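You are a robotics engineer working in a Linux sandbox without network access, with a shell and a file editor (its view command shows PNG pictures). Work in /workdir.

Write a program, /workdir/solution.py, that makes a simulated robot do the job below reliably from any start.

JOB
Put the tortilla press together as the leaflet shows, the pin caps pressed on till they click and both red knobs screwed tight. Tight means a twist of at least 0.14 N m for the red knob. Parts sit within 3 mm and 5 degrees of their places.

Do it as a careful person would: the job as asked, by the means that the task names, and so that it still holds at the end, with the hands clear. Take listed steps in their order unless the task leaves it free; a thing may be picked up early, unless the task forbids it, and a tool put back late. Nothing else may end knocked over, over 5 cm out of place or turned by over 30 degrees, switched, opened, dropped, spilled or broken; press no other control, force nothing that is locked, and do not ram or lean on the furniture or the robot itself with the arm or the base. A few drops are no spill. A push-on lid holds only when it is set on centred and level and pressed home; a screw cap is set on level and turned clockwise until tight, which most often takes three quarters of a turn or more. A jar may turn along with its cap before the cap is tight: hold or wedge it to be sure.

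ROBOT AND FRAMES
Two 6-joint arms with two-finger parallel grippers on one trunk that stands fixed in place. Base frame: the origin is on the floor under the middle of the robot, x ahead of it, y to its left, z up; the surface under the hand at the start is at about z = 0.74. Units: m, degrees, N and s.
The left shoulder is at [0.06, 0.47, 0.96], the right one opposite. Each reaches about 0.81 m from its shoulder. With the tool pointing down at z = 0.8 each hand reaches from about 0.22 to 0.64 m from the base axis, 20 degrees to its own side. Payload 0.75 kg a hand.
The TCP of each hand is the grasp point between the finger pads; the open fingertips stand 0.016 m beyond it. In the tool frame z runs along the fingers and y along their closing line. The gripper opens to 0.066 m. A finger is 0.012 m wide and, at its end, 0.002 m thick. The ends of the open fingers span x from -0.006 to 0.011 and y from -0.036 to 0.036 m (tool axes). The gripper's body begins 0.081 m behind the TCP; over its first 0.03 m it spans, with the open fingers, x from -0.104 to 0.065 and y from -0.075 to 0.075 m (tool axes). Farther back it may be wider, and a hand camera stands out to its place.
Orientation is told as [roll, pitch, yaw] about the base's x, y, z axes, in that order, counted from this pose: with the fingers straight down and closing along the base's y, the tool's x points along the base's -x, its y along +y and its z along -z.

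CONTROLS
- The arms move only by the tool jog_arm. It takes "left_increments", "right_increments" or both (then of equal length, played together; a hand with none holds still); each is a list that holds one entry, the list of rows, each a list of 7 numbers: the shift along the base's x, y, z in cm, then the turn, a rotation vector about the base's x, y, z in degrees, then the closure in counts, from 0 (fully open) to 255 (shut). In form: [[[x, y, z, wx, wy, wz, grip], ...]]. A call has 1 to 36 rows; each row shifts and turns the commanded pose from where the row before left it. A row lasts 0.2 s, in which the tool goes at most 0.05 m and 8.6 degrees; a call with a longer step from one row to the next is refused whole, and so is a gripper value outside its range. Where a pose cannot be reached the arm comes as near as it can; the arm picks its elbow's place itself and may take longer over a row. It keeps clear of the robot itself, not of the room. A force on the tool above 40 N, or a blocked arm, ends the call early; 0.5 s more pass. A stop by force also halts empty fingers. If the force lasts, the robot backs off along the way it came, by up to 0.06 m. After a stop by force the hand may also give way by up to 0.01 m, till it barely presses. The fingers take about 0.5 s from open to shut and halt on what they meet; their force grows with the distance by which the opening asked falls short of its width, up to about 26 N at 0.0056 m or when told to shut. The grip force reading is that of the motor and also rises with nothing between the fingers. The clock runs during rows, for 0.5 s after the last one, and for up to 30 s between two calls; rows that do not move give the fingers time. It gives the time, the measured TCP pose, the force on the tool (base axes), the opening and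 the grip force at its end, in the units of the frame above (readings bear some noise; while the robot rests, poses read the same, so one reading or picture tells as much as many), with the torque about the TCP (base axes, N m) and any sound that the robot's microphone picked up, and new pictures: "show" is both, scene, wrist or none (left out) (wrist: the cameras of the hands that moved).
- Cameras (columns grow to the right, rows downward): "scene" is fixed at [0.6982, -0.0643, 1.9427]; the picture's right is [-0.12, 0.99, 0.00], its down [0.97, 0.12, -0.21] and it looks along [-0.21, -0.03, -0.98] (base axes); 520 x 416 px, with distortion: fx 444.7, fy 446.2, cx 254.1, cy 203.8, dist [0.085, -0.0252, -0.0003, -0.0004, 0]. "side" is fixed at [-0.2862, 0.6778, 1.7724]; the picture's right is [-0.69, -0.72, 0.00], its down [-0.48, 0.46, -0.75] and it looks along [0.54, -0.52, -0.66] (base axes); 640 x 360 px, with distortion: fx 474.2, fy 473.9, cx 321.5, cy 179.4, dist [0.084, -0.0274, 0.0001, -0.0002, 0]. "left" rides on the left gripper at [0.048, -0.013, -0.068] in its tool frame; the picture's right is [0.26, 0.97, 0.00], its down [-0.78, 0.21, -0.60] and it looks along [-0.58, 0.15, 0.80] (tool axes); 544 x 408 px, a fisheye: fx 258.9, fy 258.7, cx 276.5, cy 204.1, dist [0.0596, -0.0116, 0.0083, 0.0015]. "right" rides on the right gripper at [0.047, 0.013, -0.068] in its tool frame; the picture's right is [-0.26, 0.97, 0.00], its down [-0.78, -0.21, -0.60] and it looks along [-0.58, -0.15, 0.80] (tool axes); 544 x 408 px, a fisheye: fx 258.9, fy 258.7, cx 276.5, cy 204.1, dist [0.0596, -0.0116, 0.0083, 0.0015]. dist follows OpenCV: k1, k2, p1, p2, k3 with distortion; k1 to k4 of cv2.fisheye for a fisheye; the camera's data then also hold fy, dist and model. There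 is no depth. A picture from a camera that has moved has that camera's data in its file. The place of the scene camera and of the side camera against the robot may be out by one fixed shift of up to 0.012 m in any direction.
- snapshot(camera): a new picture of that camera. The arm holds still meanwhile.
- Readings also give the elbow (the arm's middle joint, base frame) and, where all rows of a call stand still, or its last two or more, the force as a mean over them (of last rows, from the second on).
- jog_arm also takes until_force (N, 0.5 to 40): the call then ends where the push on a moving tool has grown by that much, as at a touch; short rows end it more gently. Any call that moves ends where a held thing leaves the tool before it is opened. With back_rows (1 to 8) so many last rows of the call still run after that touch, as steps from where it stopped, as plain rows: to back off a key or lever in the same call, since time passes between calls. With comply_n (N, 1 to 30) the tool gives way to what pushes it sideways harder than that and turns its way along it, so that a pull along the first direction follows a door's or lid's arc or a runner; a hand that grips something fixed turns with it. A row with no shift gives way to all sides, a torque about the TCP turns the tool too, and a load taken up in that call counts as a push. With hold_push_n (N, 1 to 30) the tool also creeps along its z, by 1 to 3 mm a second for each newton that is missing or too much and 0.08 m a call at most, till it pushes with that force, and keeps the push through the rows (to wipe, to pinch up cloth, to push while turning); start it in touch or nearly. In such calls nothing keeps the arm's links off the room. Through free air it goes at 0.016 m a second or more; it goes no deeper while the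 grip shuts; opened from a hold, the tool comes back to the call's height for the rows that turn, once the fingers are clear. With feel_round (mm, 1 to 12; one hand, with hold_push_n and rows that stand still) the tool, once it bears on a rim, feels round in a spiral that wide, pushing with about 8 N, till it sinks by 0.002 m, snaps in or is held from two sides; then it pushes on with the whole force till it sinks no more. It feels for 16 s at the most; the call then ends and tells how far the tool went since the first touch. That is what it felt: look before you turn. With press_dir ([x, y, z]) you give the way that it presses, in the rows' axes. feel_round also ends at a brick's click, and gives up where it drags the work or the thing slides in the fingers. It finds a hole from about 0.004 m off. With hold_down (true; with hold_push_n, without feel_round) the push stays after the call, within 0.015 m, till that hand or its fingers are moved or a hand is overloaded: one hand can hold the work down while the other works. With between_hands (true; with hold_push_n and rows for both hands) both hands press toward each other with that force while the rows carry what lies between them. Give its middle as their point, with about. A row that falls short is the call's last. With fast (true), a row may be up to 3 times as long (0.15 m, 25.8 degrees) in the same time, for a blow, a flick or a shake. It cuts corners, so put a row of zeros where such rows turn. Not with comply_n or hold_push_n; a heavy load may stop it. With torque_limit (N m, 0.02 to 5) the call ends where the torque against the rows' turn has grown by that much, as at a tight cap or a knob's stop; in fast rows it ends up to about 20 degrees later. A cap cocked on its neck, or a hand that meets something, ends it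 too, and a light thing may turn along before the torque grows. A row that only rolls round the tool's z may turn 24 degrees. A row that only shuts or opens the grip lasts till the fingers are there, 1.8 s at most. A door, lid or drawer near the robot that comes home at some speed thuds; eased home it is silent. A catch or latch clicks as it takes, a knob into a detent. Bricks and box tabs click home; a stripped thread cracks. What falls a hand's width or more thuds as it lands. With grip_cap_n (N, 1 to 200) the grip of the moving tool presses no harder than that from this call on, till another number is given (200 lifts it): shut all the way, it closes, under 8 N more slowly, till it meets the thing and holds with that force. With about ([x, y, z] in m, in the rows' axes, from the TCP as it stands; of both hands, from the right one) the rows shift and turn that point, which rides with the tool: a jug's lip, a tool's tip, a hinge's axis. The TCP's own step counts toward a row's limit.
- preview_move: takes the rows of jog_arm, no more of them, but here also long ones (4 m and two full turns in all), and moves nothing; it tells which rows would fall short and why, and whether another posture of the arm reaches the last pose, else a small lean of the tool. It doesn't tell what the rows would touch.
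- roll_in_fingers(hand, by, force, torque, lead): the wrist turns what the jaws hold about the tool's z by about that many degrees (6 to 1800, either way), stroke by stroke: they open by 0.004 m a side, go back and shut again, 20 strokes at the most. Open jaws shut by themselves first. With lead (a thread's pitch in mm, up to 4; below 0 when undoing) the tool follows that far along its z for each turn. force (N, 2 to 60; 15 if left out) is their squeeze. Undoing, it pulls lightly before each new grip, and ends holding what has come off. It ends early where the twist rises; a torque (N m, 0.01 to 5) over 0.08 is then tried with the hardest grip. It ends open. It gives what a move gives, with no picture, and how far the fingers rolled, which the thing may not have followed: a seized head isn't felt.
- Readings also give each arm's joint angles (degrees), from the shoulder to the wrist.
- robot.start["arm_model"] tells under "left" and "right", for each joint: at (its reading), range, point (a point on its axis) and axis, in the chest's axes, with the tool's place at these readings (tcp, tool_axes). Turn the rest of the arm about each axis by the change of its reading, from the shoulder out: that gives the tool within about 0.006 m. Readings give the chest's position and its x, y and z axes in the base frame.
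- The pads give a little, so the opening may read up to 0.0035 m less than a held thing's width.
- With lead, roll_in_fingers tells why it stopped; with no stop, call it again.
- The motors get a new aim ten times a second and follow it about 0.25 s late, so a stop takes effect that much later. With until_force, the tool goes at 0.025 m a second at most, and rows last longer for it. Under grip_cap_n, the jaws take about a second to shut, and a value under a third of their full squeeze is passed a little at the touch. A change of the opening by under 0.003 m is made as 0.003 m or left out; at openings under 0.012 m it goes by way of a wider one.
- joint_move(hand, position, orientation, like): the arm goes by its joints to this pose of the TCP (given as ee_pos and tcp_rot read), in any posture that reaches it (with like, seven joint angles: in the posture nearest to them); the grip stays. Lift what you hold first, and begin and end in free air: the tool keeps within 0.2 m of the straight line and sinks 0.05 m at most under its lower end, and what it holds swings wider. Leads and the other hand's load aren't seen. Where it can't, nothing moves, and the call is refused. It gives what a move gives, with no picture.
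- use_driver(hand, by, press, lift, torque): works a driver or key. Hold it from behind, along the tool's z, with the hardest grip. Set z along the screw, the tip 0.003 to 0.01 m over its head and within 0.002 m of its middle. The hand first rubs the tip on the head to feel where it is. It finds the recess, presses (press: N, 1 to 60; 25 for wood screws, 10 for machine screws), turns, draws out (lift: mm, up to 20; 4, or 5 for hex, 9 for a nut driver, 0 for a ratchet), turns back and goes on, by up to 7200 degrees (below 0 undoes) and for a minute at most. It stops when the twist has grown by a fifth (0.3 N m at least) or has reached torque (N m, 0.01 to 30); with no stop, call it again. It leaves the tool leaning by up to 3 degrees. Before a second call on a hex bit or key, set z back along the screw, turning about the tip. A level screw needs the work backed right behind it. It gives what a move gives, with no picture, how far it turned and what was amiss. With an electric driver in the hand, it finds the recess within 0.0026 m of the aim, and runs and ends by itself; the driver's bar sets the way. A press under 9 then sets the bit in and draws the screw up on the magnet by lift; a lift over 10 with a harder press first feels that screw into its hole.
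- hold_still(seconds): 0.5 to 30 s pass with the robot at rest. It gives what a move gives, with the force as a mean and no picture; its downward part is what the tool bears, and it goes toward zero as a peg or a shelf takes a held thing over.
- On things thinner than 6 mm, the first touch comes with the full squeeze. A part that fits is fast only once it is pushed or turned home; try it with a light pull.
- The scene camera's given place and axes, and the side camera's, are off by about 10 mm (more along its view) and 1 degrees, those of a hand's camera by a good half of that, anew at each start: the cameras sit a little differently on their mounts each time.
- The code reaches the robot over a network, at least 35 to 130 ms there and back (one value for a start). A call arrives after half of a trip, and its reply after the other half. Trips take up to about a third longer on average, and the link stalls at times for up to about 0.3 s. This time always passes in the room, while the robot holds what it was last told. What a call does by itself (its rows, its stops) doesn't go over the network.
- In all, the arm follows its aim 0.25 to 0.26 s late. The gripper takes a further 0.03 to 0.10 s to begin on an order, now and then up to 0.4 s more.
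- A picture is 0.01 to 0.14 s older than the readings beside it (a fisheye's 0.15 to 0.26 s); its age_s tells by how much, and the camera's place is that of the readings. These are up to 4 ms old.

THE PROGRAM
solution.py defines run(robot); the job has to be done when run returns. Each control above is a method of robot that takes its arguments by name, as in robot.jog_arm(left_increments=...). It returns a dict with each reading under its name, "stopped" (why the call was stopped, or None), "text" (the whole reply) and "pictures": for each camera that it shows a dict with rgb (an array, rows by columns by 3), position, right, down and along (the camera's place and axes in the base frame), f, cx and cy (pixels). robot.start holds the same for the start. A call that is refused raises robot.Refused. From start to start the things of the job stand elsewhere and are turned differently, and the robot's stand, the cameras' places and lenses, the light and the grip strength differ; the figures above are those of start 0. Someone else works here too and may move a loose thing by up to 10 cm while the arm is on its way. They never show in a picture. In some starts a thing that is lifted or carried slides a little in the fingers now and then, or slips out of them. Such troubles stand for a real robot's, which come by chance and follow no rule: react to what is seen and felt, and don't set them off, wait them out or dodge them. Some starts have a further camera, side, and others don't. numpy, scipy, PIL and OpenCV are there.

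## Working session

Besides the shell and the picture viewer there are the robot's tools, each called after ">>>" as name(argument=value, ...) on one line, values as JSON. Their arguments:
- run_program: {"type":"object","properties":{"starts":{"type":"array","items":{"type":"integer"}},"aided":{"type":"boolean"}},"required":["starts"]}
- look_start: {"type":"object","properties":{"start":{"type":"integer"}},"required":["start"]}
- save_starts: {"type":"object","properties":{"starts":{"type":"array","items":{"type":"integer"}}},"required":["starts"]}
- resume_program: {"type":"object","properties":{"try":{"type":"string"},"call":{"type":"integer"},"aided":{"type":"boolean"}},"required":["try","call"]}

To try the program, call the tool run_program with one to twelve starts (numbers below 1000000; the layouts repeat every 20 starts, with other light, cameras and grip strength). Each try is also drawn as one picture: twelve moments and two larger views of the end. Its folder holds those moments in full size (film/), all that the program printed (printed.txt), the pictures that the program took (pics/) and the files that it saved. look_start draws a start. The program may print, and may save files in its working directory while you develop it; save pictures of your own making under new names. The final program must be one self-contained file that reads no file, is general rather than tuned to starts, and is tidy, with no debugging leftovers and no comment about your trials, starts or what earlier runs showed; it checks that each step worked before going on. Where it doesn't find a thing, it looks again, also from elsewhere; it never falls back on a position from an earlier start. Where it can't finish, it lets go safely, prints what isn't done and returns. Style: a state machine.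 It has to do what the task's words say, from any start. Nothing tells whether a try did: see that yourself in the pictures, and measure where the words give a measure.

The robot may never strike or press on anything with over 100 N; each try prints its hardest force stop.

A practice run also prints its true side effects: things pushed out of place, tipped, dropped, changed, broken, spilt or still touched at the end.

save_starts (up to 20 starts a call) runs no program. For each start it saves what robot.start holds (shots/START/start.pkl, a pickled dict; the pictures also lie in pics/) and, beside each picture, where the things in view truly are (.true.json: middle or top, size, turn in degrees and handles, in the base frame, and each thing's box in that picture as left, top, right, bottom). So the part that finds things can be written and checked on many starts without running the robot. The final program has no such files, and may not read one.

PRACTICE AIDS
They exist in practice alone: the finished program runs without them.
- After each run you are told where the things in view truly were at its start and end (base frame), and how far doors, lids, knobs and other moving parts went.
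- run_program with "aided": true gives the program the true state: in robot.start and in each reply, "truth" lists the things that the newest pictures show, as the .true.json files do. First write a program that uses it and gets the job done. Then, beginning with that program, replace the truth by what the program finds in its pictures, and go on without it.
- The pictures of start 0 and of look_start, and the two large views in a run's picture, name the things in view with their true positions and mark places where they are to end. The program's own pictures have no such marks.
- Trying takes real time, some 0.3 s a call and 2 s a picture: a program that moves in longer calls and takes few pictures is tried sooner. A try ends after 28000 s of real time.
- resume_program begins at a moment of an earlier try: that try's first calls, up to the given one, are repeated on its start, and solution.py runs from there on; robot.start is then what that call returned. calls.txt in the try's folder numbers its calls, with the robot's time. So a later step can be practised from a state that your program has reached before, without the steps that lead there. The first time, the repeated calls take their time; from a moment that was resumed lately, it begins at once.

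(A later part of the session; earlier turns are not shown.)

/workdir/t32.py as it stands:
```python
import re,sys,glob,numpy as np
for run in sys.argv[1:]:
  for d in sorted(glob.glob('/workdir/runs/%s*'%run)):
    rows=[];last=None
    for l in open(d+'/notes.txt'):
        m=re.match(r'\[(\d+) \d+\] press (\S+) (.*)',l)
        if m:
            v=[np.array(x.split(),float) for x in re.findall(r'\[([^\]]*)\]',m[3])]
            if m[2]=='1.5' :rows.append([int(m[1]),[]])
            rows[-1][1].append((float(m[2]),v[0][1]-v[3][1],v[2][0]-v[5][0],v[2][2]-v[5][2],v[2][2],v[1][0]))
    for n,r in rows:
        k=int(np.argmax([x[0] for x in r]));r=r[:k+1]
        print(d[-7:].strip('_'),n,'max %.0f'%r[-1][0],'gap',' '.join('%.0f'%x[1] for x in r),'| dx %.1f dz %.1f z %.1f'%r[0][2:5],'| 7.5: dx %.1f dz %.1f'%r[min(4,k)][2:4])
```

```bash
cd /workdir && cat ev.sh tr.sh nt.sh; W=170 ./tr.sh 027_start40 | head -30; python3 t32.py 027 | cut -c1-170 | head -70
```

```text
#!/bin/bash
# ev.sh run pattern from to
awk -v a=${3:-0} -v b=${4:-99999} '{n=substr($1,2)+0; if(n>=a&&n<=b)print}' /workdir/runs/$1/notes.txt | grep -E "$2" | sed -E 's/<run_path>.Trouble: //; s/np.int64//g; s/array//g; s/ +/ /g; s/\[ /[/g; s/^\[([0-9]+) [0-9]+\]/\1/; s/; the commanded.*one//; s/.run., //' | cut -c1-${W:-150}
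#!/bin/bash
# tr.sh run : states and troubles
grep -h "TROUBLE\|STOPPED\|^\[[0-9 ]*\] left \|drag [0-9]\|gripped\|eased\|tight after\|missing\|Traceback" /workdir/runs/$1/notes.txt | sed 's/np.int64//g;s/array//g;s/  */ /g;s/\[ /[/g;s/<run_path>.Trouble: //;s/rot \[[^]]*\] lead \[[^]]*\]//g;s/force [0-9.]*//;s/; the commanded.*one//' | grep -v STOPPED | cut -c1-${W:-140}
#!/bin/bash
# nt.sh run from to [all]
awk -v a=$2 -v b=$3 '{n=substr($1,2)+0; if(n>=a&&n<=b)print}' /workdir/runs/$1/notes.txt | if [ -z "$4" ]; then grep -v "candidate\|look\|settled\|final\|STATE choose"; else grep -v "candidate\|final"; fi | sed 's/np.int64//g;s/array//g;s/  */ /g;s/\[ /[/g' | cut -c1-${W:-150}
[18 48] drag 14.1 base left [0.118 0. 0.026] [0.451 -0.024] ['short']
[24 61] gripped short 28.8 
[37 87] drag 9.8 base left [0.118 0. 0.026] [0.451 -0.024] []
[44 99] gripped base 39.0 
[51 113] drag 13.7 base left [0.118 0. 0.026] [0.385 -0. ] []
[60 127] gripped base 39.0 
[67 142] drag 8.1 base right [-0.118 0. 0.026] [0.375 -0. ] []
[75 154] gripped base 39.0 
[88 177] gripped short 28.8 
[135 228] left short at [0. -0. 0.] 
[143 242] gripped short 28.8 
[181 284] left short at [0. -0. 0.1] 
[191 302] gripped tall 28.8 
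[221 340] left tall at [-0.5 -0.1 0.1] 
[232 359] gripped tall 28.8 
[253 398] gripped tall 28.8 
[282 432] left tall at [-0.4 -0.2 0.2] 
[297 472] gripped short 28.8 
[303 479] left short at [0.2 0. 0.1] 
[312 508] drag 44.7 plate right [0.065 0. 0.034] [0.632 -0.439] []
[318 519] gripped plate 29.8 
[333 548] gripped plate 29.8 
[335 552] TROUBLE stopped in row 7 (right hand): the held thing left the tool ['run', 'take', 'bring', 'travel', '<genexpr>', 'try_travel', 'follow', 'play']
[339 561] missing ['plate']
[361 598] gripped plate 29.8 
[390 642] left plate at [0.1 -0.2 -0. ] 
[391 643] left plate at [0.3 -0. 0. ] 
[402 668] gripped pin 20.5 
[443 724] left pin at [1.6 -1.4 0. ] 
[453 745] gripped cap 21.4 
start40 473 max 13 gap 9 8 6 2 2 2 1 -1 | dx 0.3 dz 0.3 z 1.1 | 7.5: dx -0.4 dz -1.5
start40 635 max 4 gap 12 12 12 | dx 0.3 dz -1.4 z 0.4 | 7.5: dx 0.6 dz -0.4
start40 661 max 4 gap 12 12 11 | dx -0.5 dz 1.3 z 2.8 | 7.5: dx -0.2 dz 1.2
start40 683 max 4 gap 11 11 11 | dx 1.6 dz -0.4 z 1.6 | 7.5: dx 1.8 dz -0.6
start40 707 max 8 gap 7 7 7 7 7 | dx 5.7 dz 17.4 z 1.3 | 7.5: dx 6.6 dz 16.2
start40 731 max 8 gap 7 7 8 8 8 | dx 6.0 dz 17.7 z 1.4 | 7.5: dx 5.0 dz 17.4
start40 788 max 4 gap 11 11 11 | dx -0.1 dz -0.5 z 2.0 | 7.5: dx -0.5 dz -0.8
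start40 814 max 8 gap 10 10 10 10 10 10 9 9 9 8 8 8 9 | dx 2.3 dz 4.7 z 0.8 | 7.5: dx 2.4 dz 6.0
start40 844 max 8 gap 9 9 9 9 9 9 9 9 9 8 9 8 9 | dx 0.3 dz 5.0 z -1.0 | 7.5: dx 0.3 dz 5.8
start40 876 max 8 gap 7 7 7 7 7 | dx 0.0 dz 12.0 z 0.4 | 7.5: dx -0.7 dz 11.7
start40 899 max 8 gap 7 7 7 7 7 | dx 0.7 dz 13.2 z 0.7 | 7.5: dx 0.9 dz 11.5
start40 959 max 4 gap 12 12 12 | dx 1.0 dz 0.4 z 1.7 | 7.5: dx 1.4 dz 2.2
start40 986 max 4 gap 12 12 12 | dx 2.0 dz -0.5 z 1.1 | 7.5: dx 2.2 dz -0.3
start40 1012 max 4 gap 11 11 11 | dx 3.3 dz -2.7 z -0.9 | 7.5: dx 3.2 dz -2.0
start40 1041 max 4 gap 11 11 11 | dx 4.4 dz -2.2 z 0.8 | 7.5: dx 4.5 dz -1.5
start40 1066 max 4 gap 12 12 12 | dx 6.7 dz 7.2 z 3.0 | 7.5: dx 6.8 dz 9.1
start40 1134 max 4 gap 11 11 11 | dx 6.5 dz -1.7 z -0.7 | 7.5: dx 8.3 dz -1.8
start40 1160 max 8 gap 10 10 9 10 10 9 10 9 10 9 10 9 10 | dx 6.5 dz 0.1 z -0.4 | 7.5: dx 7.0 dz 0.0
start40 1187 max 4 gap 10 10 9 | dx 5.3 dz 1.4 z 0.9 | 7.5: dx 5.2 dz 2.3
start40 1210 max 8 gap 9 9 9 9 9 9 9 9 9 9 9 8 8 | dx 8.3 dz 1.6 z 1.2 | 7.5: dx 8.5 dz 0.5
start40 1242 max 8 gap 8 8 8 8 8 8 8 8 8 8 8 8 8 | dx 8.5 dz 3.2 z 2.8 | 7.5: dx 8.6 dz 2.7
start40 1313 max 4 gap 12 12 12 | dx 6.2 dz -2.0 z -0.1 | 7.5: dx 7.4 dz -0.6
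start40 1336 max 4 gap 11 11 11 | dx 6.5 dz -2.1 z -0.6 | 7.5: dx 6.3 dz -2.2
start40 1361 max 4 gap 11 11 11 | dx 6.5 dz -2.4 z 0.2 | 7.5: dx 6.6 dz -2.3
start40 1386 max 4 gap 11 11 11 | dx 9.1 dz -7.4 z 1.1 | 7.5: dx 8.7 dz -6.2
start40 1412 max 4 gap 12 12 11 | dx 9.6 dz -5.2 z 0.6 | 7.5: dx 9.2 dz -4.1
start40 1487 max 4 gap 10 10 10 | dx 5.2 dz -1.9 z -0.9 | 7.5: dx 5.4 dz -1.9
start40 1514 max 8 gap 10 10 10 9 10 9 9 10 9 9 9 9 9 | dx 5.3 dz -1.1 z 1.0 | 7.5: dx 4.6 dz 2.0
start40 1543 max 8 gap 10 9 9 10 9 9 9 9 9 9 9 9 9 | dx 7.7 dz 1.7 z 3.2 | 7.5: dx 7.2 dz 1.1
start40 1572 max 8 gap 9 9 9 9 9 9 9 9 9 8 9 8 8 | dx 9.2 dz 0.3 z 1.9 | 7.5: dx 9.0 dz 1.0
start40 1598 max 8 gap 9 9 9 9 9 9 9 9 8 8 8 8 9 | dx 12.0 dz -1.5 z 0.2 | 7.5: dx 12.0 dz -0.1
start40 1677 max 8 gap 10 10 10 10 10 10 10 9 10 10 9 9 10 | dx 5.5 dz -0.2 z -0.3 | 7.5: dx 6.9 dz 0.3
start40 1709 max 8 gap 10 10 10 10 10 10 10 9 9 9 9 9 9 | dx 6.0 dz 2.3 z 1.9 | 7.5: dx 6.6 dz 2.0
start40 1743 max 8 gap 10 9 9 9 9 9 9 9 9 9 9 9 9 | dx 7.0 dz 1.1 z 1.4 | 7.5: dx 6.3 dz 3.3
start40 1771 max 8 gap 9 9 9 9 9 9 9 9 9 9 9 8 9 | dx 12.5 dz -2.2 z -3.5 | 7.5: dx 12.8 dz 0.1
start40 1805 max 8 gap 9 8 9 9 8 8 8 8 8 8 8 8 12 | dx 11.6 dz -2.6 z -2.7 | 7.5: dx 11.8 dz -2.8
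start44 435 max 13 gap 9 9 8 6 2 2 1 1 -1 | dx -0.1 dz -1.4 z 1.2 | 7.5: dx -0.9 dz -2.9
start44 625 max 17 gap 9 8 6 1 2 2 2 2 2 -0 | dx 0.7 dz -1.2 z 1.0 | 7.5: dx 0.0 dz -2.0
start45 353 max 15 gap 7 4 2 1 2 2 2 2 0 | dx 0.2 dz -2.3 z 0.1 | 7.5: dx -1.0 dz -2.8
start45 587 max 15 gap 6 1 -1 -1 0 0 0 -0 -1 | dx -0.2 dz 0.0 z 1.1 | 7.5: dx -0.4 dz 0.0
start48 416 max 13 gap 9 9 7 3 2 2 2 1 | dx -0.7 dz 0.3 z 1.1 | 7.5: dx -2.6 dz -1.4
start48 625 max 15 gap 8 6 2 2 2 2 2 2 1 | dx 0.5 dz -1.9 z 1.3 | 7.5: dx 0.0 dz -2.6
start49 488 max 11 gap 9 9 5 2 2 2 0 | dx 0.8 dz -0.9 z 0.5 | 7.5: dx 0.0 dz -3.5
start49 728 max 13 gap 11 11 7 3 2 2 2 0 | dx -0.3 dz 5.4 z 1.1 | 7.5: dx 0.8 dz -1.7
start51 410 max 13 gap 7 6 2 2 2 2 2 -0 | dx 0.8 dz -0.3 z 0.6 | 7.5: dx 0.9 dz -2.3
start52 459 max 13 gap 6 2 2 2 2 2 1 -0 | dx -0.2 dz -1.1 z 1.5 | 7.5: dx -0.5 dz -2.1
start52 646 max 15 gap 9 9 6 2 2 2 3 2 1 | dx -0.1 dz 0.0 z 1.6 | 7.5: dx -0.9 dz -1.0
start53 419 max 11 gap 9 6 2 2 1 0 -1 | dx -0.3 dz -1.2 z 0.4 | 7.5: dx -1.1 dz -1.4
start53 565 max 13 gap 9 6 2 2 2 2 1 0 | dx -0.2 dz 0.0 z 1.2 | 7.5: dx -1.0 dz -0.1
start56 413 max 15 gap 9 9 6 1 2 1 1 1 -1 | dx 0.0 dz -0.4 z 1.4 | 7.5: dx -1.4 dz -2.6
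start56 580 max 15 gap 6 3 2 2 2 2 1 0 -1 | dx 0.5 dz -2.9 z 0.8 | 7.5: dx -0.1 dz -4.0
start59 466 max 13 gap 9 6 3 2 2 2 1 -1 | dx 0.1 dz -0.3 z 1.0 | 7.5: dx -0.3 dz -0.3
start59 634 max 15 gap 6 5 2 0 1 1 1 1 -0 | dx 0.2 dz 1.3 z 1.8 | 7.5: dx 0.1 dz 0.5
```

```bash
cd /workdir && W=170 ./nt.sh 027_start40 540 712 | grep -v "align\|watch\|STATE" | head -70
```

```text
[540 898] lower at [0. 0.8 14.7] rot [0.1 0. 0. ] lead [0. 0.8 14.7]
[544 902] down at [0.1 0.1 0. ] rot [0. 0. 0.] lead [0.1 0.1 0.1]
[548 908] shifted rest left 0.53 0.2 -> 0.84 2.5 [-12.454 1.512 1.458 0.017 -0.333 0.384]
[548 908] left lever at [0.8 0.1 -0. ] rot [0. 0. -0.2] lead [0.8 0.4 -0. ]
[549 908] left lever at [0.7 -0.1 -0.1] rot [-0. -0. -0.2] lead [0.7 0.4 -0.1]
[552 920] shifted rest scene 0.47 0.5 -> 0.89 2.0 [9.471 4.599 -0.806 0. -0.052 -0.276]
[552 920] carry pin cost 3.5 direct 3.5 ((0), (5)) []
[554 924] shifted pin left 0.98 4.5 -> 0.98 1.5 [2.056 -0.53 -1.336 0.398 -0.915 0.523]
[558 929] gripped pin 20.5 force 29.3
[573 955] feed 0.5 at [-0.2 -88.4 -1.5] rot [-0.4 -0.2 0.4] lead [-0.9 -88.4 -2.1] [392.454 4.331]
[575 958] feed 0.5 at [0.5 -82.5 -0. ] rot [-0. -0.1 0.1] lead [0.3 -82.5 -0.1] [392.449 4.335]
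[577 960] feed 0.5 at [0.8 -75.2 0.4] rot [-0. -0.2 0. ] lead [0.7 -75.2 0.3] [392.38 4.356]
[579 962] feed 0.5 at [-0.4 -68.3 -0.3] rot [0.1 -0.2 0. ] lead [-0.4 -68.3 -0.2] [392.389 4.063]
[581 964] feed 0.5 at [-0.5 -61. 0.5] rot [0. 0.1 0. ] lead [-0.5 -61. 0.5] [392.454 4.233]
[583 966] feed 0.5 at [0.6 -55.1 0. ] rot [0.1 -0.1 0.1] lead [0.5 -55.1 0.1] [392.292 4.145]
[585 968] feed 0.5 at [0.1 -48.5 0.2] rot [0.1 0.1 0.1] lead [-0.1 -48.5 0.4] [392.563 4.098]
[587 970] feed 0.5 at [-0.2 -41.2 -0.3] rot [0.1 0.2 0. ] lead [-0.2 -41.2 -0.1] [392.559 4.164]
[589 973] feed 0.5 at [-0.4 -33.9 -0.2] rot [0. 0.1 -0. ] lead [-0.4 -33.9 -0.2] [392.704 4.051]
[591 975] feed 0.5 at [-0.5 -26.4 -0.1] rot [0.1 0.1 -0. ] lead [-0.4 -26.4 0. ] [392.565 4.023]
[593 977] feed 0.5 at [-0.2 -19. 0.2] rot [0.1 0.1 -0.1] lead [0. -19. 0.3] [392.633 3.975]
[595 979] feed 0.5 at [-0.4 -11.6 -0.3] rot [-0. 0. -0.1] lead [-0.3 -11.6 -0.3] [392.652 4.09 ]
[597 981] feed 0.5 at [-0. -4.7 -0. ] rot [-0. -0.1 -0.1] lead [0.1 -4.7 -0.1] [392.589 4.05 ]
[599 983] feed 0.5 at [-0.2 0.3 0.2] rot [0.1 -0.1 -0.1] lead [0. 0.3 0.3] [392.477 3.967]
[602 987] left pin at [-0.4 -1.1 -0. ] rot [-0. -0. 0.1] lead [-0.5 -1.1 -0.1]
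[605 997] carry cap cost 6.7 direct 6.7 ((1), (12)) []
[607 1005] TROUBLE <run_path>.Trouble: the cap lies the other way round ['run', 'take', 'pick_up', 'grab', 'reach_for', 'target']
[609 1013] carry cap cost 4.6 direct 4.6 ((1), (5)) []
[618 1029] gripped cap 21.4 force 28.7
[626 1047] gripped pin 20.5 force 28.7
[635 1056] press 1.5 at [-1.6 10.8 0.3] rot [-0.2 0. 0.1] lead [-1.6 10.8 0.4] at [-1.2 -1.2 0.3] rot [0.9 -0. 0.4] lead [-1.9 -1.3 1.8] [392.336 4.321] 0.0
[636 1057] press 3.0 at [-1.9 11.4 1.2] rot [0.2 -0.1 -0.1] lead [-1.9 11.4 1.1] at [-1.8 -0.5 0.5] rot [0.9 0.2 0.5] lead [-2.6 -0.5 1.9] [392.336 4.321] 0.0
[637 1059] press 4.5 at [-2.1 10.6 1.6] rot [0.1 0.3 0.4] lead [-2. 10.6 1.6] at [-2. -1.2 0.5] rot [1. 0.2 0.4] lead [-2.6 -1.2 2. ] [392.336 4.321] 0.0
[638 1060] press 4.5 at [-0.4 10.8 -1.4] rot [-0. -0.5 -0.4] lead [-0.4 10.8 -1.4] at [-1.4 -0.7 0.9] rot [1. 0.1 0.3] lead [-1.9 -0.7 2.5] [392.336 4.321] [-0. -0. -1.2]
[639 1061] press 4.5 at [-1.8 10.3 1.7] rot [0.2 0.3 0.5] lead [-1.7 10.3 1.6] at [-1.7 -1.2 0.8] rot [0.7 0.2 0.5] lead [-2.5 -1.2 1.9] [392.336 4.321] [0. 0. 1.2]
[640 1063] press 4.5 at [0.3 10.6 -0.3] rot [0.3 -0.4 -0. ] lead [0.3 10.6 -0.4] at [-1.4 -0.7 2.3] rot [0.6 0.6 -0.3] lead [-0.8 -0.8 3.3] [392.336 4.321] [-1.199 0.045 
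[641 1064] press 4.5 at [-2. 10.1 0.8] rot [0. 0.5 0.4] lead [-2. 10.1 0.8] at [-1.5 -1.1 2.1] rot [0.7 -0.1 0.5] lead [-2.3 -1.1 3.2] [392.336 4.321] [1.199 -0.045 -0.00
[642 1066] press 4.5 at [-1.1 10.9 -1.4] rot [0.3 -0. -0.1] lead [-1.1 10.9 -1.4] at [-1.4 -0.3 1.1] rot [0.9 0.3 0.1] lead [-1.6 -0.3 2.5] [392.336 4.321] [-0. -0. -2.2]
[643 1067] press 4.5 at [-1.6 10.3 0.2] rot [0.1 0.3 0.4] lead [-1.5 10.3 0.2] at [-1.9 -0.9 1.7] rot [0.9 0.2 0.2] lead [-2.3 -1. 3.1] [392.336 4.321] [0. 0. 2.2]
[644 1068] press 4.5 at [0.5 10.3 -0.5] rot [0.3 -0.3 0.3] lead [0.6 10.3 -0.6] at [-1.4 -0.9 1.2] rot [0.8 0.6 -0.4] lead [-0.8 -0.9 2.6] [392.336 4.321] [-2.198 0.083 0
[645 1070] press 4.5 at [-3.9 10.4 2.3] rot [-0.1 0.5 0.2] lead [-3.9 10.4 2.3] at [-2.5 -0.6 1.5] rot [0.9 0.2 0.8] lead [-3.7 -0.7 3. ] [392.336 4.321] [2.198 -0.083 -0
[646 1071] press 2.9 at [-0.3 10.3 -0.5] rot [0.2 -0.6 -0. ] lead [-0.3 10.3 -0.5] at [-0.9 -0.6 0.7] rot [0.8 0.3 0. ] lead [-1. -0.6 2.1] [392.336 4.321] 0.0
[647 1072] press 1.3 at [-1.3 10.4 0.1] rot [0.1 -0. 0.5] lead [-1.3 10.4 0.1] at [-1.7 -0.8 0.9] rot [1. 0.3 0.3] lead [-2.2 -0.8 2.5] [392.336 4.321] 0.0
[649 1074] press 0.0 at [0.1 12.3 -1.9] rot [-0. -0.5 -0.2] lead [0. 12.3 -1.9] at [-0.4 -1. 0.3] rot [0.5 -0.1 0.3] lead [-0.9 -1. 1.2] [392.972 4.786] 0.0
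[661 1087] press 1.5 at [-3.7 10. 2.8] rot [-0.1 0.5 0.1] lead [-3.7 10. 2.8] at [-2.5 -1.5 0.4] rot [0.7 0.3 0.4] lead [-3.2 -1.5 1.5] [392.918 4.847] 0.0
[662 1088] press 3.0 at [-2.5 10. 2.9] rot [-0.2 -0.1 -0.1] lead [-2.5 10. 2.9] at [-1.5 -1.5 0.7] rot [0.6 -0.2 0.6] lead [-2.5 -1.5 1.6] [392.918 4.847] 0.0
[663 1090] press 4.5 at [-4. 10.2 3.1] rot [0.1 0.4 -0. ] lead [-4. 10.2 3. ] at [-2.8 -1.2 0.9] rot [0.5 0.3 0.6] lead [-3.8 -1.2 1.8] [392.918 4.847] 0.0
[664 1091] press 4.5 at [-2.6 10.3 1.1] rot [0.2 0.3 0.3] lead [-2.6 10.3 1. ] at [-2.6 -1. 1.1] rot [0.6 0.6 0. ] lead [-2.6 -1. 2. ] [392.918 4.847] [-0. -0. -1.2]
[665 1092] press 4.5 at [-3.5 10.3 1.8] rot [0.1 0.3 -0.1] lead [-3.5 10.3 1.7] at [-2.3 -1.1 1.2] rot [0.6 0.1 0.7] lead [-3.4 -1.1 2.2] [392.918 4.847] [0. 0. 1.2]
[666 1094] press 4.5 at [-1.8 10.3 1.1] rot [0.2 0.1 0.3] lead [-1.8 10.3 1.1] at [-1.6 -1.2 0.9] rot [0.4 0.5 0. ] lead [-1.6 -1.2 1.5] [392.918 4.847] [-1.199 0.043 0.0
[667 1095] press 4.5 at [-4. 9.7 3. ] rot [-0. 0.3 -0.3] lead [-4. 9.7 3. ] at [-2.7 -1.7 1.6] rot [0.6 0.2 0.5] lead [-3.6 -1.7 2.5] [392.918 4.847] [1.199 -0.043 -0.001
[668 1096] press 4.5 at [-1.6 10.7 0.3] rot [0.3 0.1 0.3] lead [-1.5 10.7 0.3] at [-1.5 -0.6 0.6] rot [0.7 0.2 0.4] lead [-2.1 -0.6 1.7] [392.918 4.847] [-0. -0. -2.2]
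[669 1098] press 4.5 at [-3.5 9.7 2.7] rot [0.1 0.3 -0.1] lead [-3.5 9.7 2.7] at [-2.9 -1.7 0.6] rot [0.6 0.3 0.6] lead [-3.9 -1.7 1.5] [392.918 4.847] [0. 0. 2.2]
[670 1099] press 4.5 at [-0.3 10. 0.5] rot [0.3 -0.1 0.4] lead [-0.2 10. 0.4] at [-2.6 -1.2 0.7] rot [0.6 0.7 -0.1] lead [-2.4 -1.2 1.7] [392.918 4.847] [-2.199 0.079 0.0
[671 1101] press 4.5 at [-3.7 9.9 2.7] rot [-0. 0.3 -0.1] lead [-3.7 9.9 2.7] at [-2.9 -1.3 1. ] rot [0.6 0.2 0.8] lead [-4.3 -1.3 2. ] [392.918 4.847] [2.199 -0.079 -0.0
[672 1102] press 2.9 at [-1.2 9.8 1.1] rot [0.4 0.1 0.2] lead [-1.2 9.8 1.1] at [-0.9 -1.5 1. ] rot [0.5 0.1 0.1] lead [-1.1 -1.5 1.9] [392.918 4.847] 0.0
[673 1104] press 1.3 at [-2.7 9.2 1.7] rot [-0.2 0.4 0.3] lead [-2.7 9.2 1.7] at [-1. -1.9 0.7] rot [0.6 -0.3 0.4] lead [-1.7 -1.9 1.8] [392.918 4.847] 0.0
[675 1106] press 0.0 at [1.6 12.4 -2.5] rot [0.3 -0.1 0.2] lead [1.6 12.4 -2.5] at [-1.2 -1.2 0.7] rot [0.5 0.3 0.1] lead [-1.4 -1.2 1.4] [393.996 4.763] 0.0
[683 1115] press 1.5 at [-2.4 8.2 1.6] rot [-0. 0.1 0.1] lead [-2.4 8.2 1.6] at [-3.4 -3.2 1.2] rot [0.5 0.6 0.4] lead [-4. -3.2 2. ] [393.6 4.901] 0.0
[684 1116] press 3.0 at [-2.8 7.8 1.3] rot [-0. 0.2 0. ] lead [-2.8 7.8 1.3] at [-3.3 -3.5 1.5] rot [0.4 0.2 0.7] lead [-4.4 -3.5 2.2] [393.6 4.901] 0.0
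[685 1118] press 4.5 at [-2.6 8. 1.3] rot [-0. 0.3 0.2] lead [-2.6 8. 1.3] at [-3.5 -3.3 1.3] rot [0.3 0.6 0.5] lead [-4.4 -3.3 1.9] [393.6 4.901] 0.0
[686 1119] press 4.5 at [-0.8 8.1 -0.7] rot [0.1 -0.2 -0.1] lead [-0.9 8.1 -0.7] at [-2.9 -3. 1.6] rot [0.4 0.8 -0. ] lead [-2.8 -3.1 2.2] [393.6 4.901] [-0. -0. -1.2]
[687 1120] press 4.5 at [-1.9 7.9 1.8] rot [0.1 0. 0.1] lead [-1.9 7.9 1.8] at [-3.1 -3.4 1.8] rot [0.3 0.6 0.3] lead [-3.5 -3.4 2.3] [393.6 4.901] [0. 0. 1.2]
[688 1122] press 4.5 at [-1.1 8.8 -1.2] rot [0.4 0. 0.1] lead [-1. 8.8 -1.2] at [-3.4 -2.4 2.2] rot [0.5 1. 0. ] lead [-3.5 -2.4 2.9] [393.6 4.901] [-1.199 0.042 0. ]
[689 1123] press 4.5 at [-3.1 8. 2.5] rot [0.1 0.2 0.1] lead [-3. 8. 2.5] at [-3. -3. 2.] rot [0.4 0.5 0.6] lead [-4. -3. 2.6] [393.6 4.901] [1.199 -0.042 -0. ]
[690 1125] press 4.5 at [0.1 9.3 -2.7] rot [0.4 -0.4 0.2] lead [0.1 9.3 -2.8] at [-1.2 -1.7 2.2] rot [0.5 0.3 0.2] lead [-1.4 -1.7 2.9] [393.6 4.901] [-0. -0. -2.2]
[691 1126] press 4.5 at [-2.2 8. 0.6] rot [0.3 0.2 0.1] lead [-2.2 8. 0.5] at [-2.9 -2.9 1.3] rot [0.5 0.7 0.3] lead [-3.4 -3. 2.1] [393.6 4.901] [0. 0. 2.2]
[692 1127] press 4.5 at [-0.6 8.1 -1.2] rot [0.2 -0.1 0.1] lead [-0.6 8.1 -1.3] at [-2.1 -2.7 1.2] rot [0.2 0.7 0.1] lead [-2.4 -2.7 1.6] [393.6 4.901] [-2.199 0.076 0.00
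[693 1129] press 4.5 at [-4.2 7.8 2.6] rot [-0.1 0.4 0.1] lead [-4.2 7.8 2.6] at [-2.8 -2.7 1.9] rot [0.4 0.5 0.6] lead [-3.7 -2.7 2.6] [393.6 4.901] [2.199 -0.076 -0.001
[694 1130] press 2.9 at [-4. 8.3 1.6] rot [-0.1 0.4 0.2] lead [-4. 8.3 1.6] at [-3. -2.4 1.2] rot [0.4 0.9 0.1] lead [-3.1 -2.4 1.8] [393.6 4.901] 0.0
[695 1132] press 1.3 at [-2.5 7.9 1.2] rot [-0. 0.1 0.1] lead [-2.5 7.9 1.2] at [-1.9 -2.7 1.3] rot [0.4 0.4 0.2] lead [-2.3 -2.7 2. ] [393.6 4.901] 0.0
```

```bash
cd /workdir && cat ov.py; ls runs/027_start40/ov | awk '$1>"0600" && $1<"0740"' | tr '\n' ' '
```

```text
"""ov.py run cols scale n[l|r|s] ... : refit and draw"""
exec(open('/workdir/dev.py').read())
ims=[];VERB[0]=1
for f in ovfiles(sys.argv[1],sys.argv[4:]):
    W,pic=loadov(f);fits=W.observe(pic,sorted(W.parts[1:],key=lambda p:p.parent in W.hands.values()))
    im=dev_draw(pic,fits,float(sys.argv[3]));cv2.putText(im,os.path.basename(f)[:-4],(5,15),0,0.5,(0,255,255),1);ims.append(im)
tile(ims,int(sys.argv[2]))
0602_left.pkl 0605_scene.pkl 0607_right.pkl 0609_scene.pkl 0612_right.pkl 0614_right.pkl 0622_left.pkl 0624_left.pkl 0627_left.pkl 0627_right.pkl 0630_left.pkl 0630_right.pkl 0631_left.pkl 0631_right.pkl 0633_left.pkl 0633_right.pkl 0649_left.pkl 0649_right.pkl 0651_left.pkl 0651_right.pkl 0653_left.pkl 0653_right.pkl 0654_left.pkl 0654_right.pkl 0659_left.pkl 0659_right.pkl 0675_left.pkl 0675_right.pkl 0677_left.pkl 0677_right.pkl 0679_left.pkl 0679_right.pkl 0681_left.pkl 0681_right.pkl 0697_left.pkl 0697_right.pkl 0699_left.pkl 0699_right.pkl 0701_left.pkl 0701_right.pkl 0703_left.pkl 0703_right.pkl 0712_left.pkl 0712_right.pkl 0716_left.pkl 0716_right.pkl 0718_left.pkl 0718_right.pkl 0720_left.pkl 0720_right.pkl 0721_left.pkl 0721_right.pkl 0725_left.pkl 0725_right.pkl 0736_left.pkl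 0736_right.pkl 
```

```bash
cd /workdir && export OMP_NUM_THREADS=1 && python3 ov.py 027_start40 2 1.4 612r 614r 633l 633r
```

```text
(no output)
```

View /workdir/v/a.png

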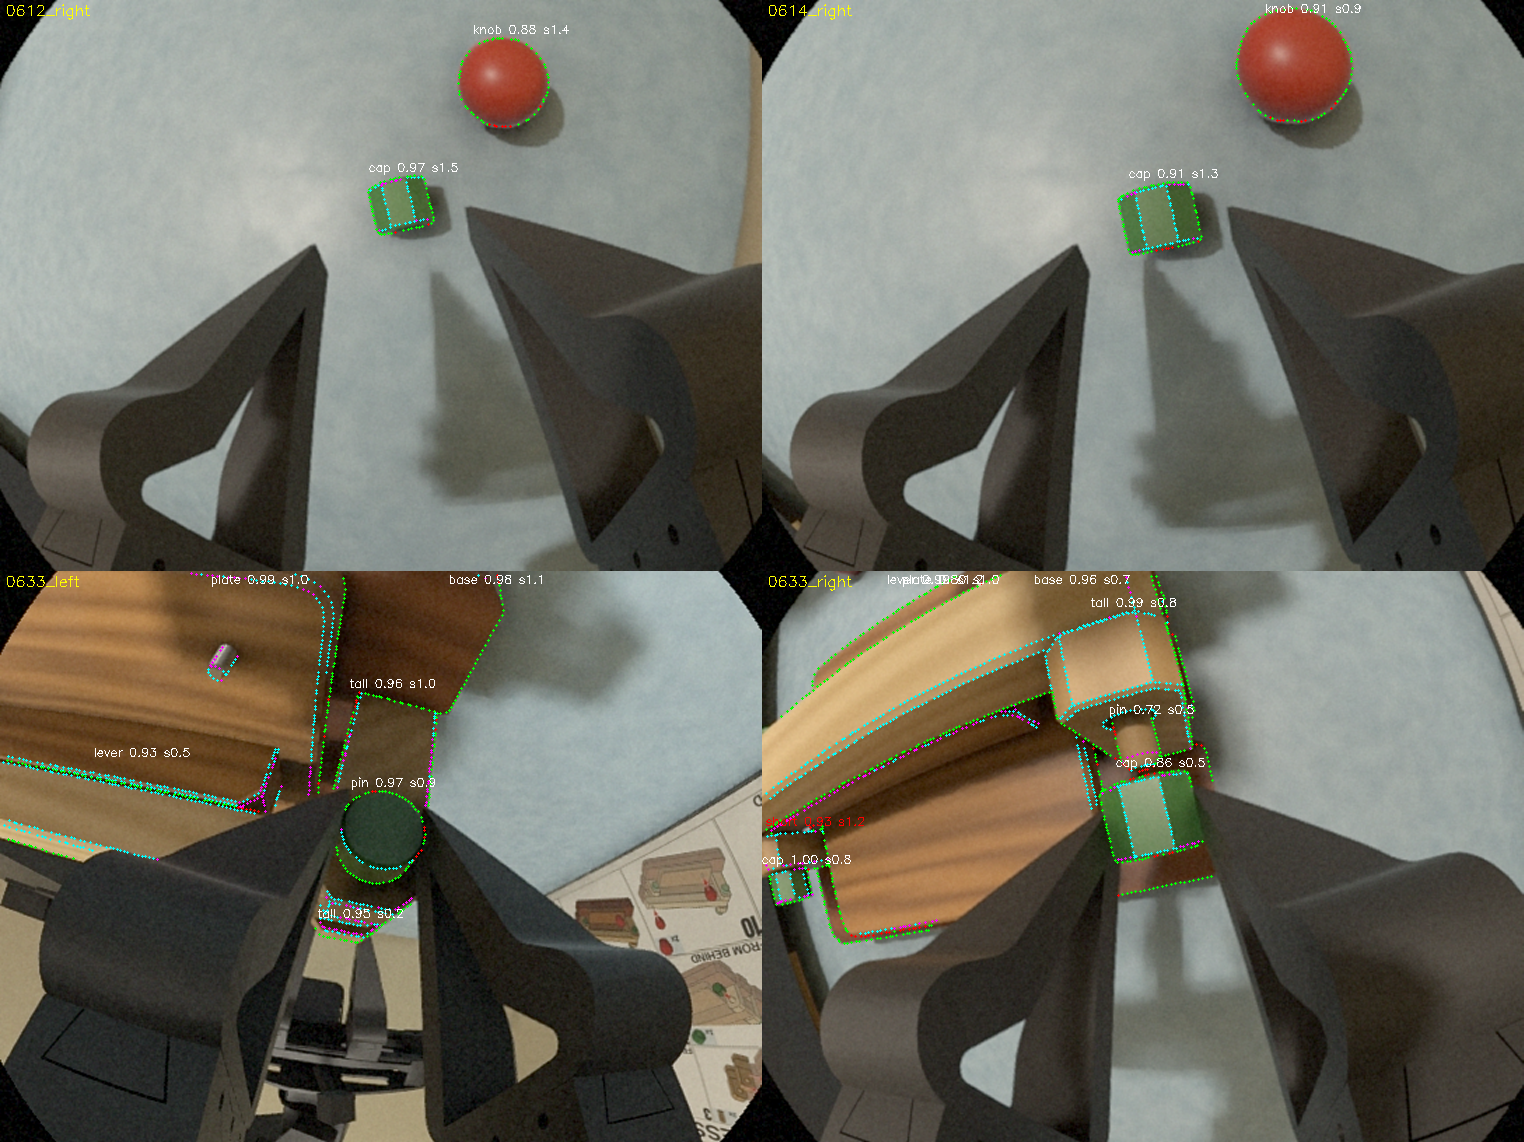

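```bash
cd /workdir && export OMP_NUM_THREADS=1 && cat src/d_world.py | sed -n 120,297p; grep -n "def mark_contrast" -A32 src/c_vision.py
```

```text
            self.P[:, hand.states] *= kept
            self.loosen(hand, HAND_PLAY * math.sqrt(1 - kept ** 2))
        self.state = state

    def save(self):
        return self.P.copy(), [node.local for node in self.nodes]

    def restore(self, saved):
        self.P = saved[0].copy()
        for node, local in zip(self.nodes, saved[1]):
            node.correct(local, np.zeros(6))

    def loosen(self, node, sigma):
        """Add uncertainty: six standard deviations, or a covariance."""
        self.P[node.states, node.states] += np.diag(sigma ** 2) if sigma.ndim == 1 else sigma

    def reset(self, node, sigma):
        self.P[node.states] = self.P[:, node.states] = 0
        self.loosen(node, sigma)

    def put(self, part, parent, local, sigma, play=TABLE_PLAY):
        """Give a part a pose in its parent's frame; `play` is how it could shift there unnoticed."""
        part.parent, part.local, part.known, part.doubt, part.play = parent, local, True, 0, play
        self.reset(part, sigma)

    def doubt_calibration(self):
        for s in SIDES:
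            self.reset(self.flanges[s], JOINT_OFFSETS)
        for name, camera in self.cameras.items():
            R = camera.local[:3, :3]
            shift, tilt = ((4, 4, 9), 0.7) if name in SIDES else ((12, 12, 20), 1.2)
            axes = np.kron(np.eye(2), R) * sigmas(shift, tilt)
            self.reset(camera, axes @ axes.T)

    def picture(self, camera, data):
        picture = Picture(camera, data, self.state, self.tones.get(camera))
        picture.develop()
        self.tones[camera] = picture.tone
        return picture

    def posture(self, side):
        return self.flanges[side].q + self.flanges[side].local

    def arm_shapes(self, side, hand=None):
        """The arm's shapes with their poses: as it is, or with the hand at the given pose."""
        chain, half = self.chains[side], self.state[side][1] / 2
        hand, q = (self.hands[side].pose(), self.posture(side)) if hand is None else (hand, chain.solve(hand))
        links = ((chain.shoulder, q[1] + chain.bend), (chain.links(q)[1], q[1] + q[2]))
        return ([(PALM, hand)] + [(f, hand @ frame(Y * half * s)) for f, s in zip(FINGERS, (1, -1))]
                + [(LINK, frame(at, spin(2, q[0]) @ spin(1, pitch))) for at, pitch in links])

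    def scene_from(self, camera, without=()):
        """All known shapes with their poses in a camera's frame."""
        view = inv(self.cameras[camera].pose())
        things = [(p.shape, p.pose()) for p in self.parts if p.known and p not in without] + ROOM
        for side in SIDES:
            things += self.arm_shapes(side)[side == camera:]
        return [(shape, view @ T) for shape, T in things]

    def relation(self, camera, part):
        """A part's pose in a camera's frame, and how it changes with the states."""
        eye, T = self.cameras[camera].pose(), part.pose()
        J = part.jacobian(T[:3, 3]) - self.cameras[camera].jacobian(T[:3, 3])
        return inv(eye) @ T, np.kron(np.eye(2), eye[:3, :3].T) @ J

    def measure(self, picture, part):
        """Fit a part in a picture. Seen end on, a knob is a ball whose outline tells nothing of its tilt."""
        C, A = self.relation(picture.camera, part)
        if not picture.shows(picture.project(apply(C, part.shape.skin))).any():
            return None
        far = norm(apply(C, part.shape.bound[:3]))
        end_on = (unit(C[:3, 3]) @ C[:3, 2]) ** 4 * (part.kind == "knob")
        floor = np.diag(sigmas(0.1 + 0.8 * far, 0.1) ** 2)
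        cover = A @ self.P @ A.T + floor
        fit = fit_shape(picture, part.shape, C, cover, self.scene_from(picture.camera, [part]), self.rng)
        if fit is None:
            return None
        found, edges = fit
        soften = np.linalg.inv(np.eye(6) + edges.H @ (floor + end_on * about(C[:3, 2] * 0.022, 0, sigmas(0, 12))))
        edges.H, edges.g, edges.pose = soften @ edges.H, soften @ edges.g, found
        pull = edges.H @ twist_to(C, found) + edges.g
        shift = cover @ np.linalg.solve(np.eye(6) + edges.H @ cover, pull)
        edges.surprise = math.sqrt(max(shift @ np.linalg.solve(cover, shift), 0))
        edges.doubtful = edges.support >= 20 and (edges.quality < 0.65 or edges.surprise > 4.5)
        return edges

    def absorb(self, camera, part, edges):
        """Iterated Kalman update with one fitted pose."""
        before, change = [n.local for n in self.nodes], np.zeros(STATES)
        for _ in range(4):
            C, A = self.relation(camera, part)
            gain = self.P @ A.T @ np.linalg.inv(np.eye(6) + edges.H @ A @ self.P @ A.T)
            step = gain @ (edges.H @ (twist_to(C, edges.pose) + A @ change) + edges.g) - change
            change += step
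            for node, local in zip(self.nodes, before):
                node.correct(local, change[node.states])
            if np.abs(step).max() < 0.004:
                break
        self.P -= gain @ edges.H @ A @ self.P
        self.P = (self.P + self.P.T) / 2

    def stands_level(self, part, other):
        """Learn that a held part has been set on the table on which the other part lies."""
        point, up = part.pose()[:3, 3], np.r_[part.parent.pose()[2, :3], 0, 0, 0] * 0.0015
        self.loosen(part, np.outer(up, up))
        h = (part.jacobian(point) - other.jacobian(point))[2]
        gain = self.P @ h / (h @ self.P @ h + 0.0001 ** 2)
        change = gain * (other.pose()[2, 3] - point[2])
        for node in self.nodes:
            node.correct(node.local, change[node.states])
        self.P -= np.outer(gain, h @ self.P)

    def check_direction(self, picture, part):
        """Gather what the holes and studs tell about which end is which; turn the part round if it is wrong."""
        flip = frame(R=turn(Z, 180))
        C, scene = self.relation(picture.camera, part)[0], self.scene_from(picture.camera, [part])
        part.certainty += mark_contrast(picture, part.shape, C, scene)
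        part.certainty -= mark_contrast(picture, part.shape, C @ flip, scene)
        if part.certainty < 0:
            part.local, part.certainty = part.local @ flip, -part.certainty

    def bare_share(self, picture, part):
        """How much of the place where a part should show is bare cloth."""
        C, shape = self.relation(picture.camera, part)[0], part.shape
        points, middle = apply(C, shape.skin), apply(C, shape.bound[:3])
        facing = -np.sum(unit(points) * unit(shape.skin_area @ C[:3, :3].T), 1) > 0.4
        points += unit(middle - points) * min(2 * norm(middle) / picture.focal[0], 0.006)
        uv = picture.project(points)
        use = facing & picture.shows(uv)
        use[use] = cast_all(self.scene_from(picture.camera, [part]), unit(points[use]))[0] > norm(points[use], axis=1)
        return float(sample(picture.maps[CLOTH], uv[None, use]).mean()) if use.sum() > 0.3 * facing.sum() + 2 else 0.0

    def track(self, picture, part, may_shift):
        """Fit a part where it is expected; if that doesn't suit, allow for its having shifted."""
        edges = self.measure(picture, part)
        if may_shift and edges and edges.doubtful:
            firm = self.P.copy()
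            for loose in (part, part.parent)[:1 + (part.kind == "knob" and part.parent in self.parts)]:
                self.loosen(loose, loose.play)
            again = self.measure(picture, part)
            needed = max(0.7, edges.quality + (0.15 if edges.surprise < 4.5 else -0.05))
            if again and again.support >= 20 and again.cornered and again.quality > needed:
                note("shifted", part.kind, picture.camera, "%.2f %.1f -> %.2f %.1f" % (edges.quality, edges.surprise, again.quality, again.surprise), twist_to(self.relation(picture.camera, part)[0], again.pose) * np.r_[[1000] * 3, [57.3] * 3])  #D
                return again
            self.P = firm
        return edges

    def learn(self, picture, part, edges):
        """Take over a fit if it is good enough."""
        edges.taken = edges.quality > 0.55 and edges.support >= 10 and edges.surprise < 6
        if edges.taken:
            self.absorb(picture.camera, part, edges)
            part.doubt = 0
            if part.kind in ("lever", "cap") and part.parent is None:
                self.check_direction(picture, part)
        return edges

    def observe(self, picture, parts, trust=False):
        """Fit these parts in a picture, the doubtful ones last, and learn from the good fits. Returns the fits by
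        part. A part hasn't shifted if something that is mounted on it is plainly still in its place."""
        fits, doubtful = {}, []
        for part in parts:
            edges = self.measure(picture, part) if part.known else None
            if edges and edges.doubtful and not trust:
                doubtful.append(part)
            elif edges:
                fits[part] = self.learn(picture, part, edges)
        for part in doubtful:
            anchored = any(p.parent is part and e.taken and e.support >= 40 and e.quality > 0.8 for p, e in fits.items())
            edges = self.track(picture, part, not anchored)
            if edges:
                fits[part] = self.learn(picture, part, edges)
        for part, edges in fits.items():
            if not edges.taken and not trust:
                part.doubt += 2 if self.bare_share(picture, part) > 0.3 else edges.support >= 25 and edges.quality < 0.3
        return fits


250:def mark_contrast(picture, shape, C, scene):
251-    """How clearly the shape's holes look dark and its studs grey, summed over those in view."""
252-    total = 0.0
253-    marks = [(centre, normal, 2.8, 9.0, True) for centre, normal, _, _ in shape.holes]
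254-    marks += [(np.append(v.mean(0)[:2], v[:, 2].min() + 0.002) * 1000, Z, 1.0, 8.0, False)
255-              for v, colour in zip(shape.pieces, shape.colours) if colour == OTHER]
256-    for centre, normal, inner, outer, hole in marks:
257-        ring = unit(lathe([(0, 1)], int(np.argmax(np.abs(normal))), sides=8))
258-        points = apply(C, (centre + np.vstack([ring * inner, ring * outer])) / 1000)
259-        far, uv = norm(points, axis=1), picture.project(points)
260-        facing = -unit(points[0]) @ C[:3, :3] @ normal
261-        pixels = picture.focal[0] * (0.007 * facing if hole else 0.004) / far[0]
262-        if pixels > 2 and picture.shows(uv).all() and (cast_all(scene, unit(points))[0] > far - 0.003).all():
263-            rgb = sample(picture.rgb, uv[None])[0] + 10
264-            value = rgb.max(1) if hole else rgb[:, 0] / rgb[:, 2]
265-            total += min(pixels / 5, 1) * (1 - value[:8].mean() / np.median(value[8:]))
266-    return total
267-
268-
```

```bash
cd /workdir && export OMP_NUM_THREADS=1 && grep -h "other way\|turned round\|flip" runs/02[3-7]_*/notes.txt | cut -c1-120 | head -30; python3 ov.py 027_start40 2 1.4 607r 607r
```

```text
[769 1248] TROUBLE <run_path>.Trouble: the cap lies the other way round ['run', 'take', 'pick_up', 'grab', 'reach_for', 
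[447 829] TROUBLE <run_path>.Trouble: the cap lies the other way round ['run', 'take', 'pick_up', 'grab', 'reach_for', '
[550 915] TROUBLE <run_path>.Trouble: the cap lies the other way round ['run', 'take', 'pick_up', 'grab', 'reach_for', '
[781 1253] TROUBLE <run_path>.Trouble: the cap lies the other way round ['run', 'take', 'pick_up', 'grab', 'reach_for', 
[603 976] TROUBLE <run_path>.Trouble: the cap lies the other way round ['run', 'take', 'pick_up', 'grab', 'reach_for', '
[607 1005] TROUBLE <run_path>.Trouble: the cap lies the other way round ['run', 'take', 'pick_up', 'grab', 'reach_for', 
[1446 2187] TROUBLE <run_path>.Trouble: the cap lies the other way round ['run', 'take', 'pick_up', 'grab', 'reach_for',
[544 895] TROUBLE <run_path>.Trouble: the cap lies the other way round ['run', 'take', 'pick_up', 'grab', 'reach_for', '
```

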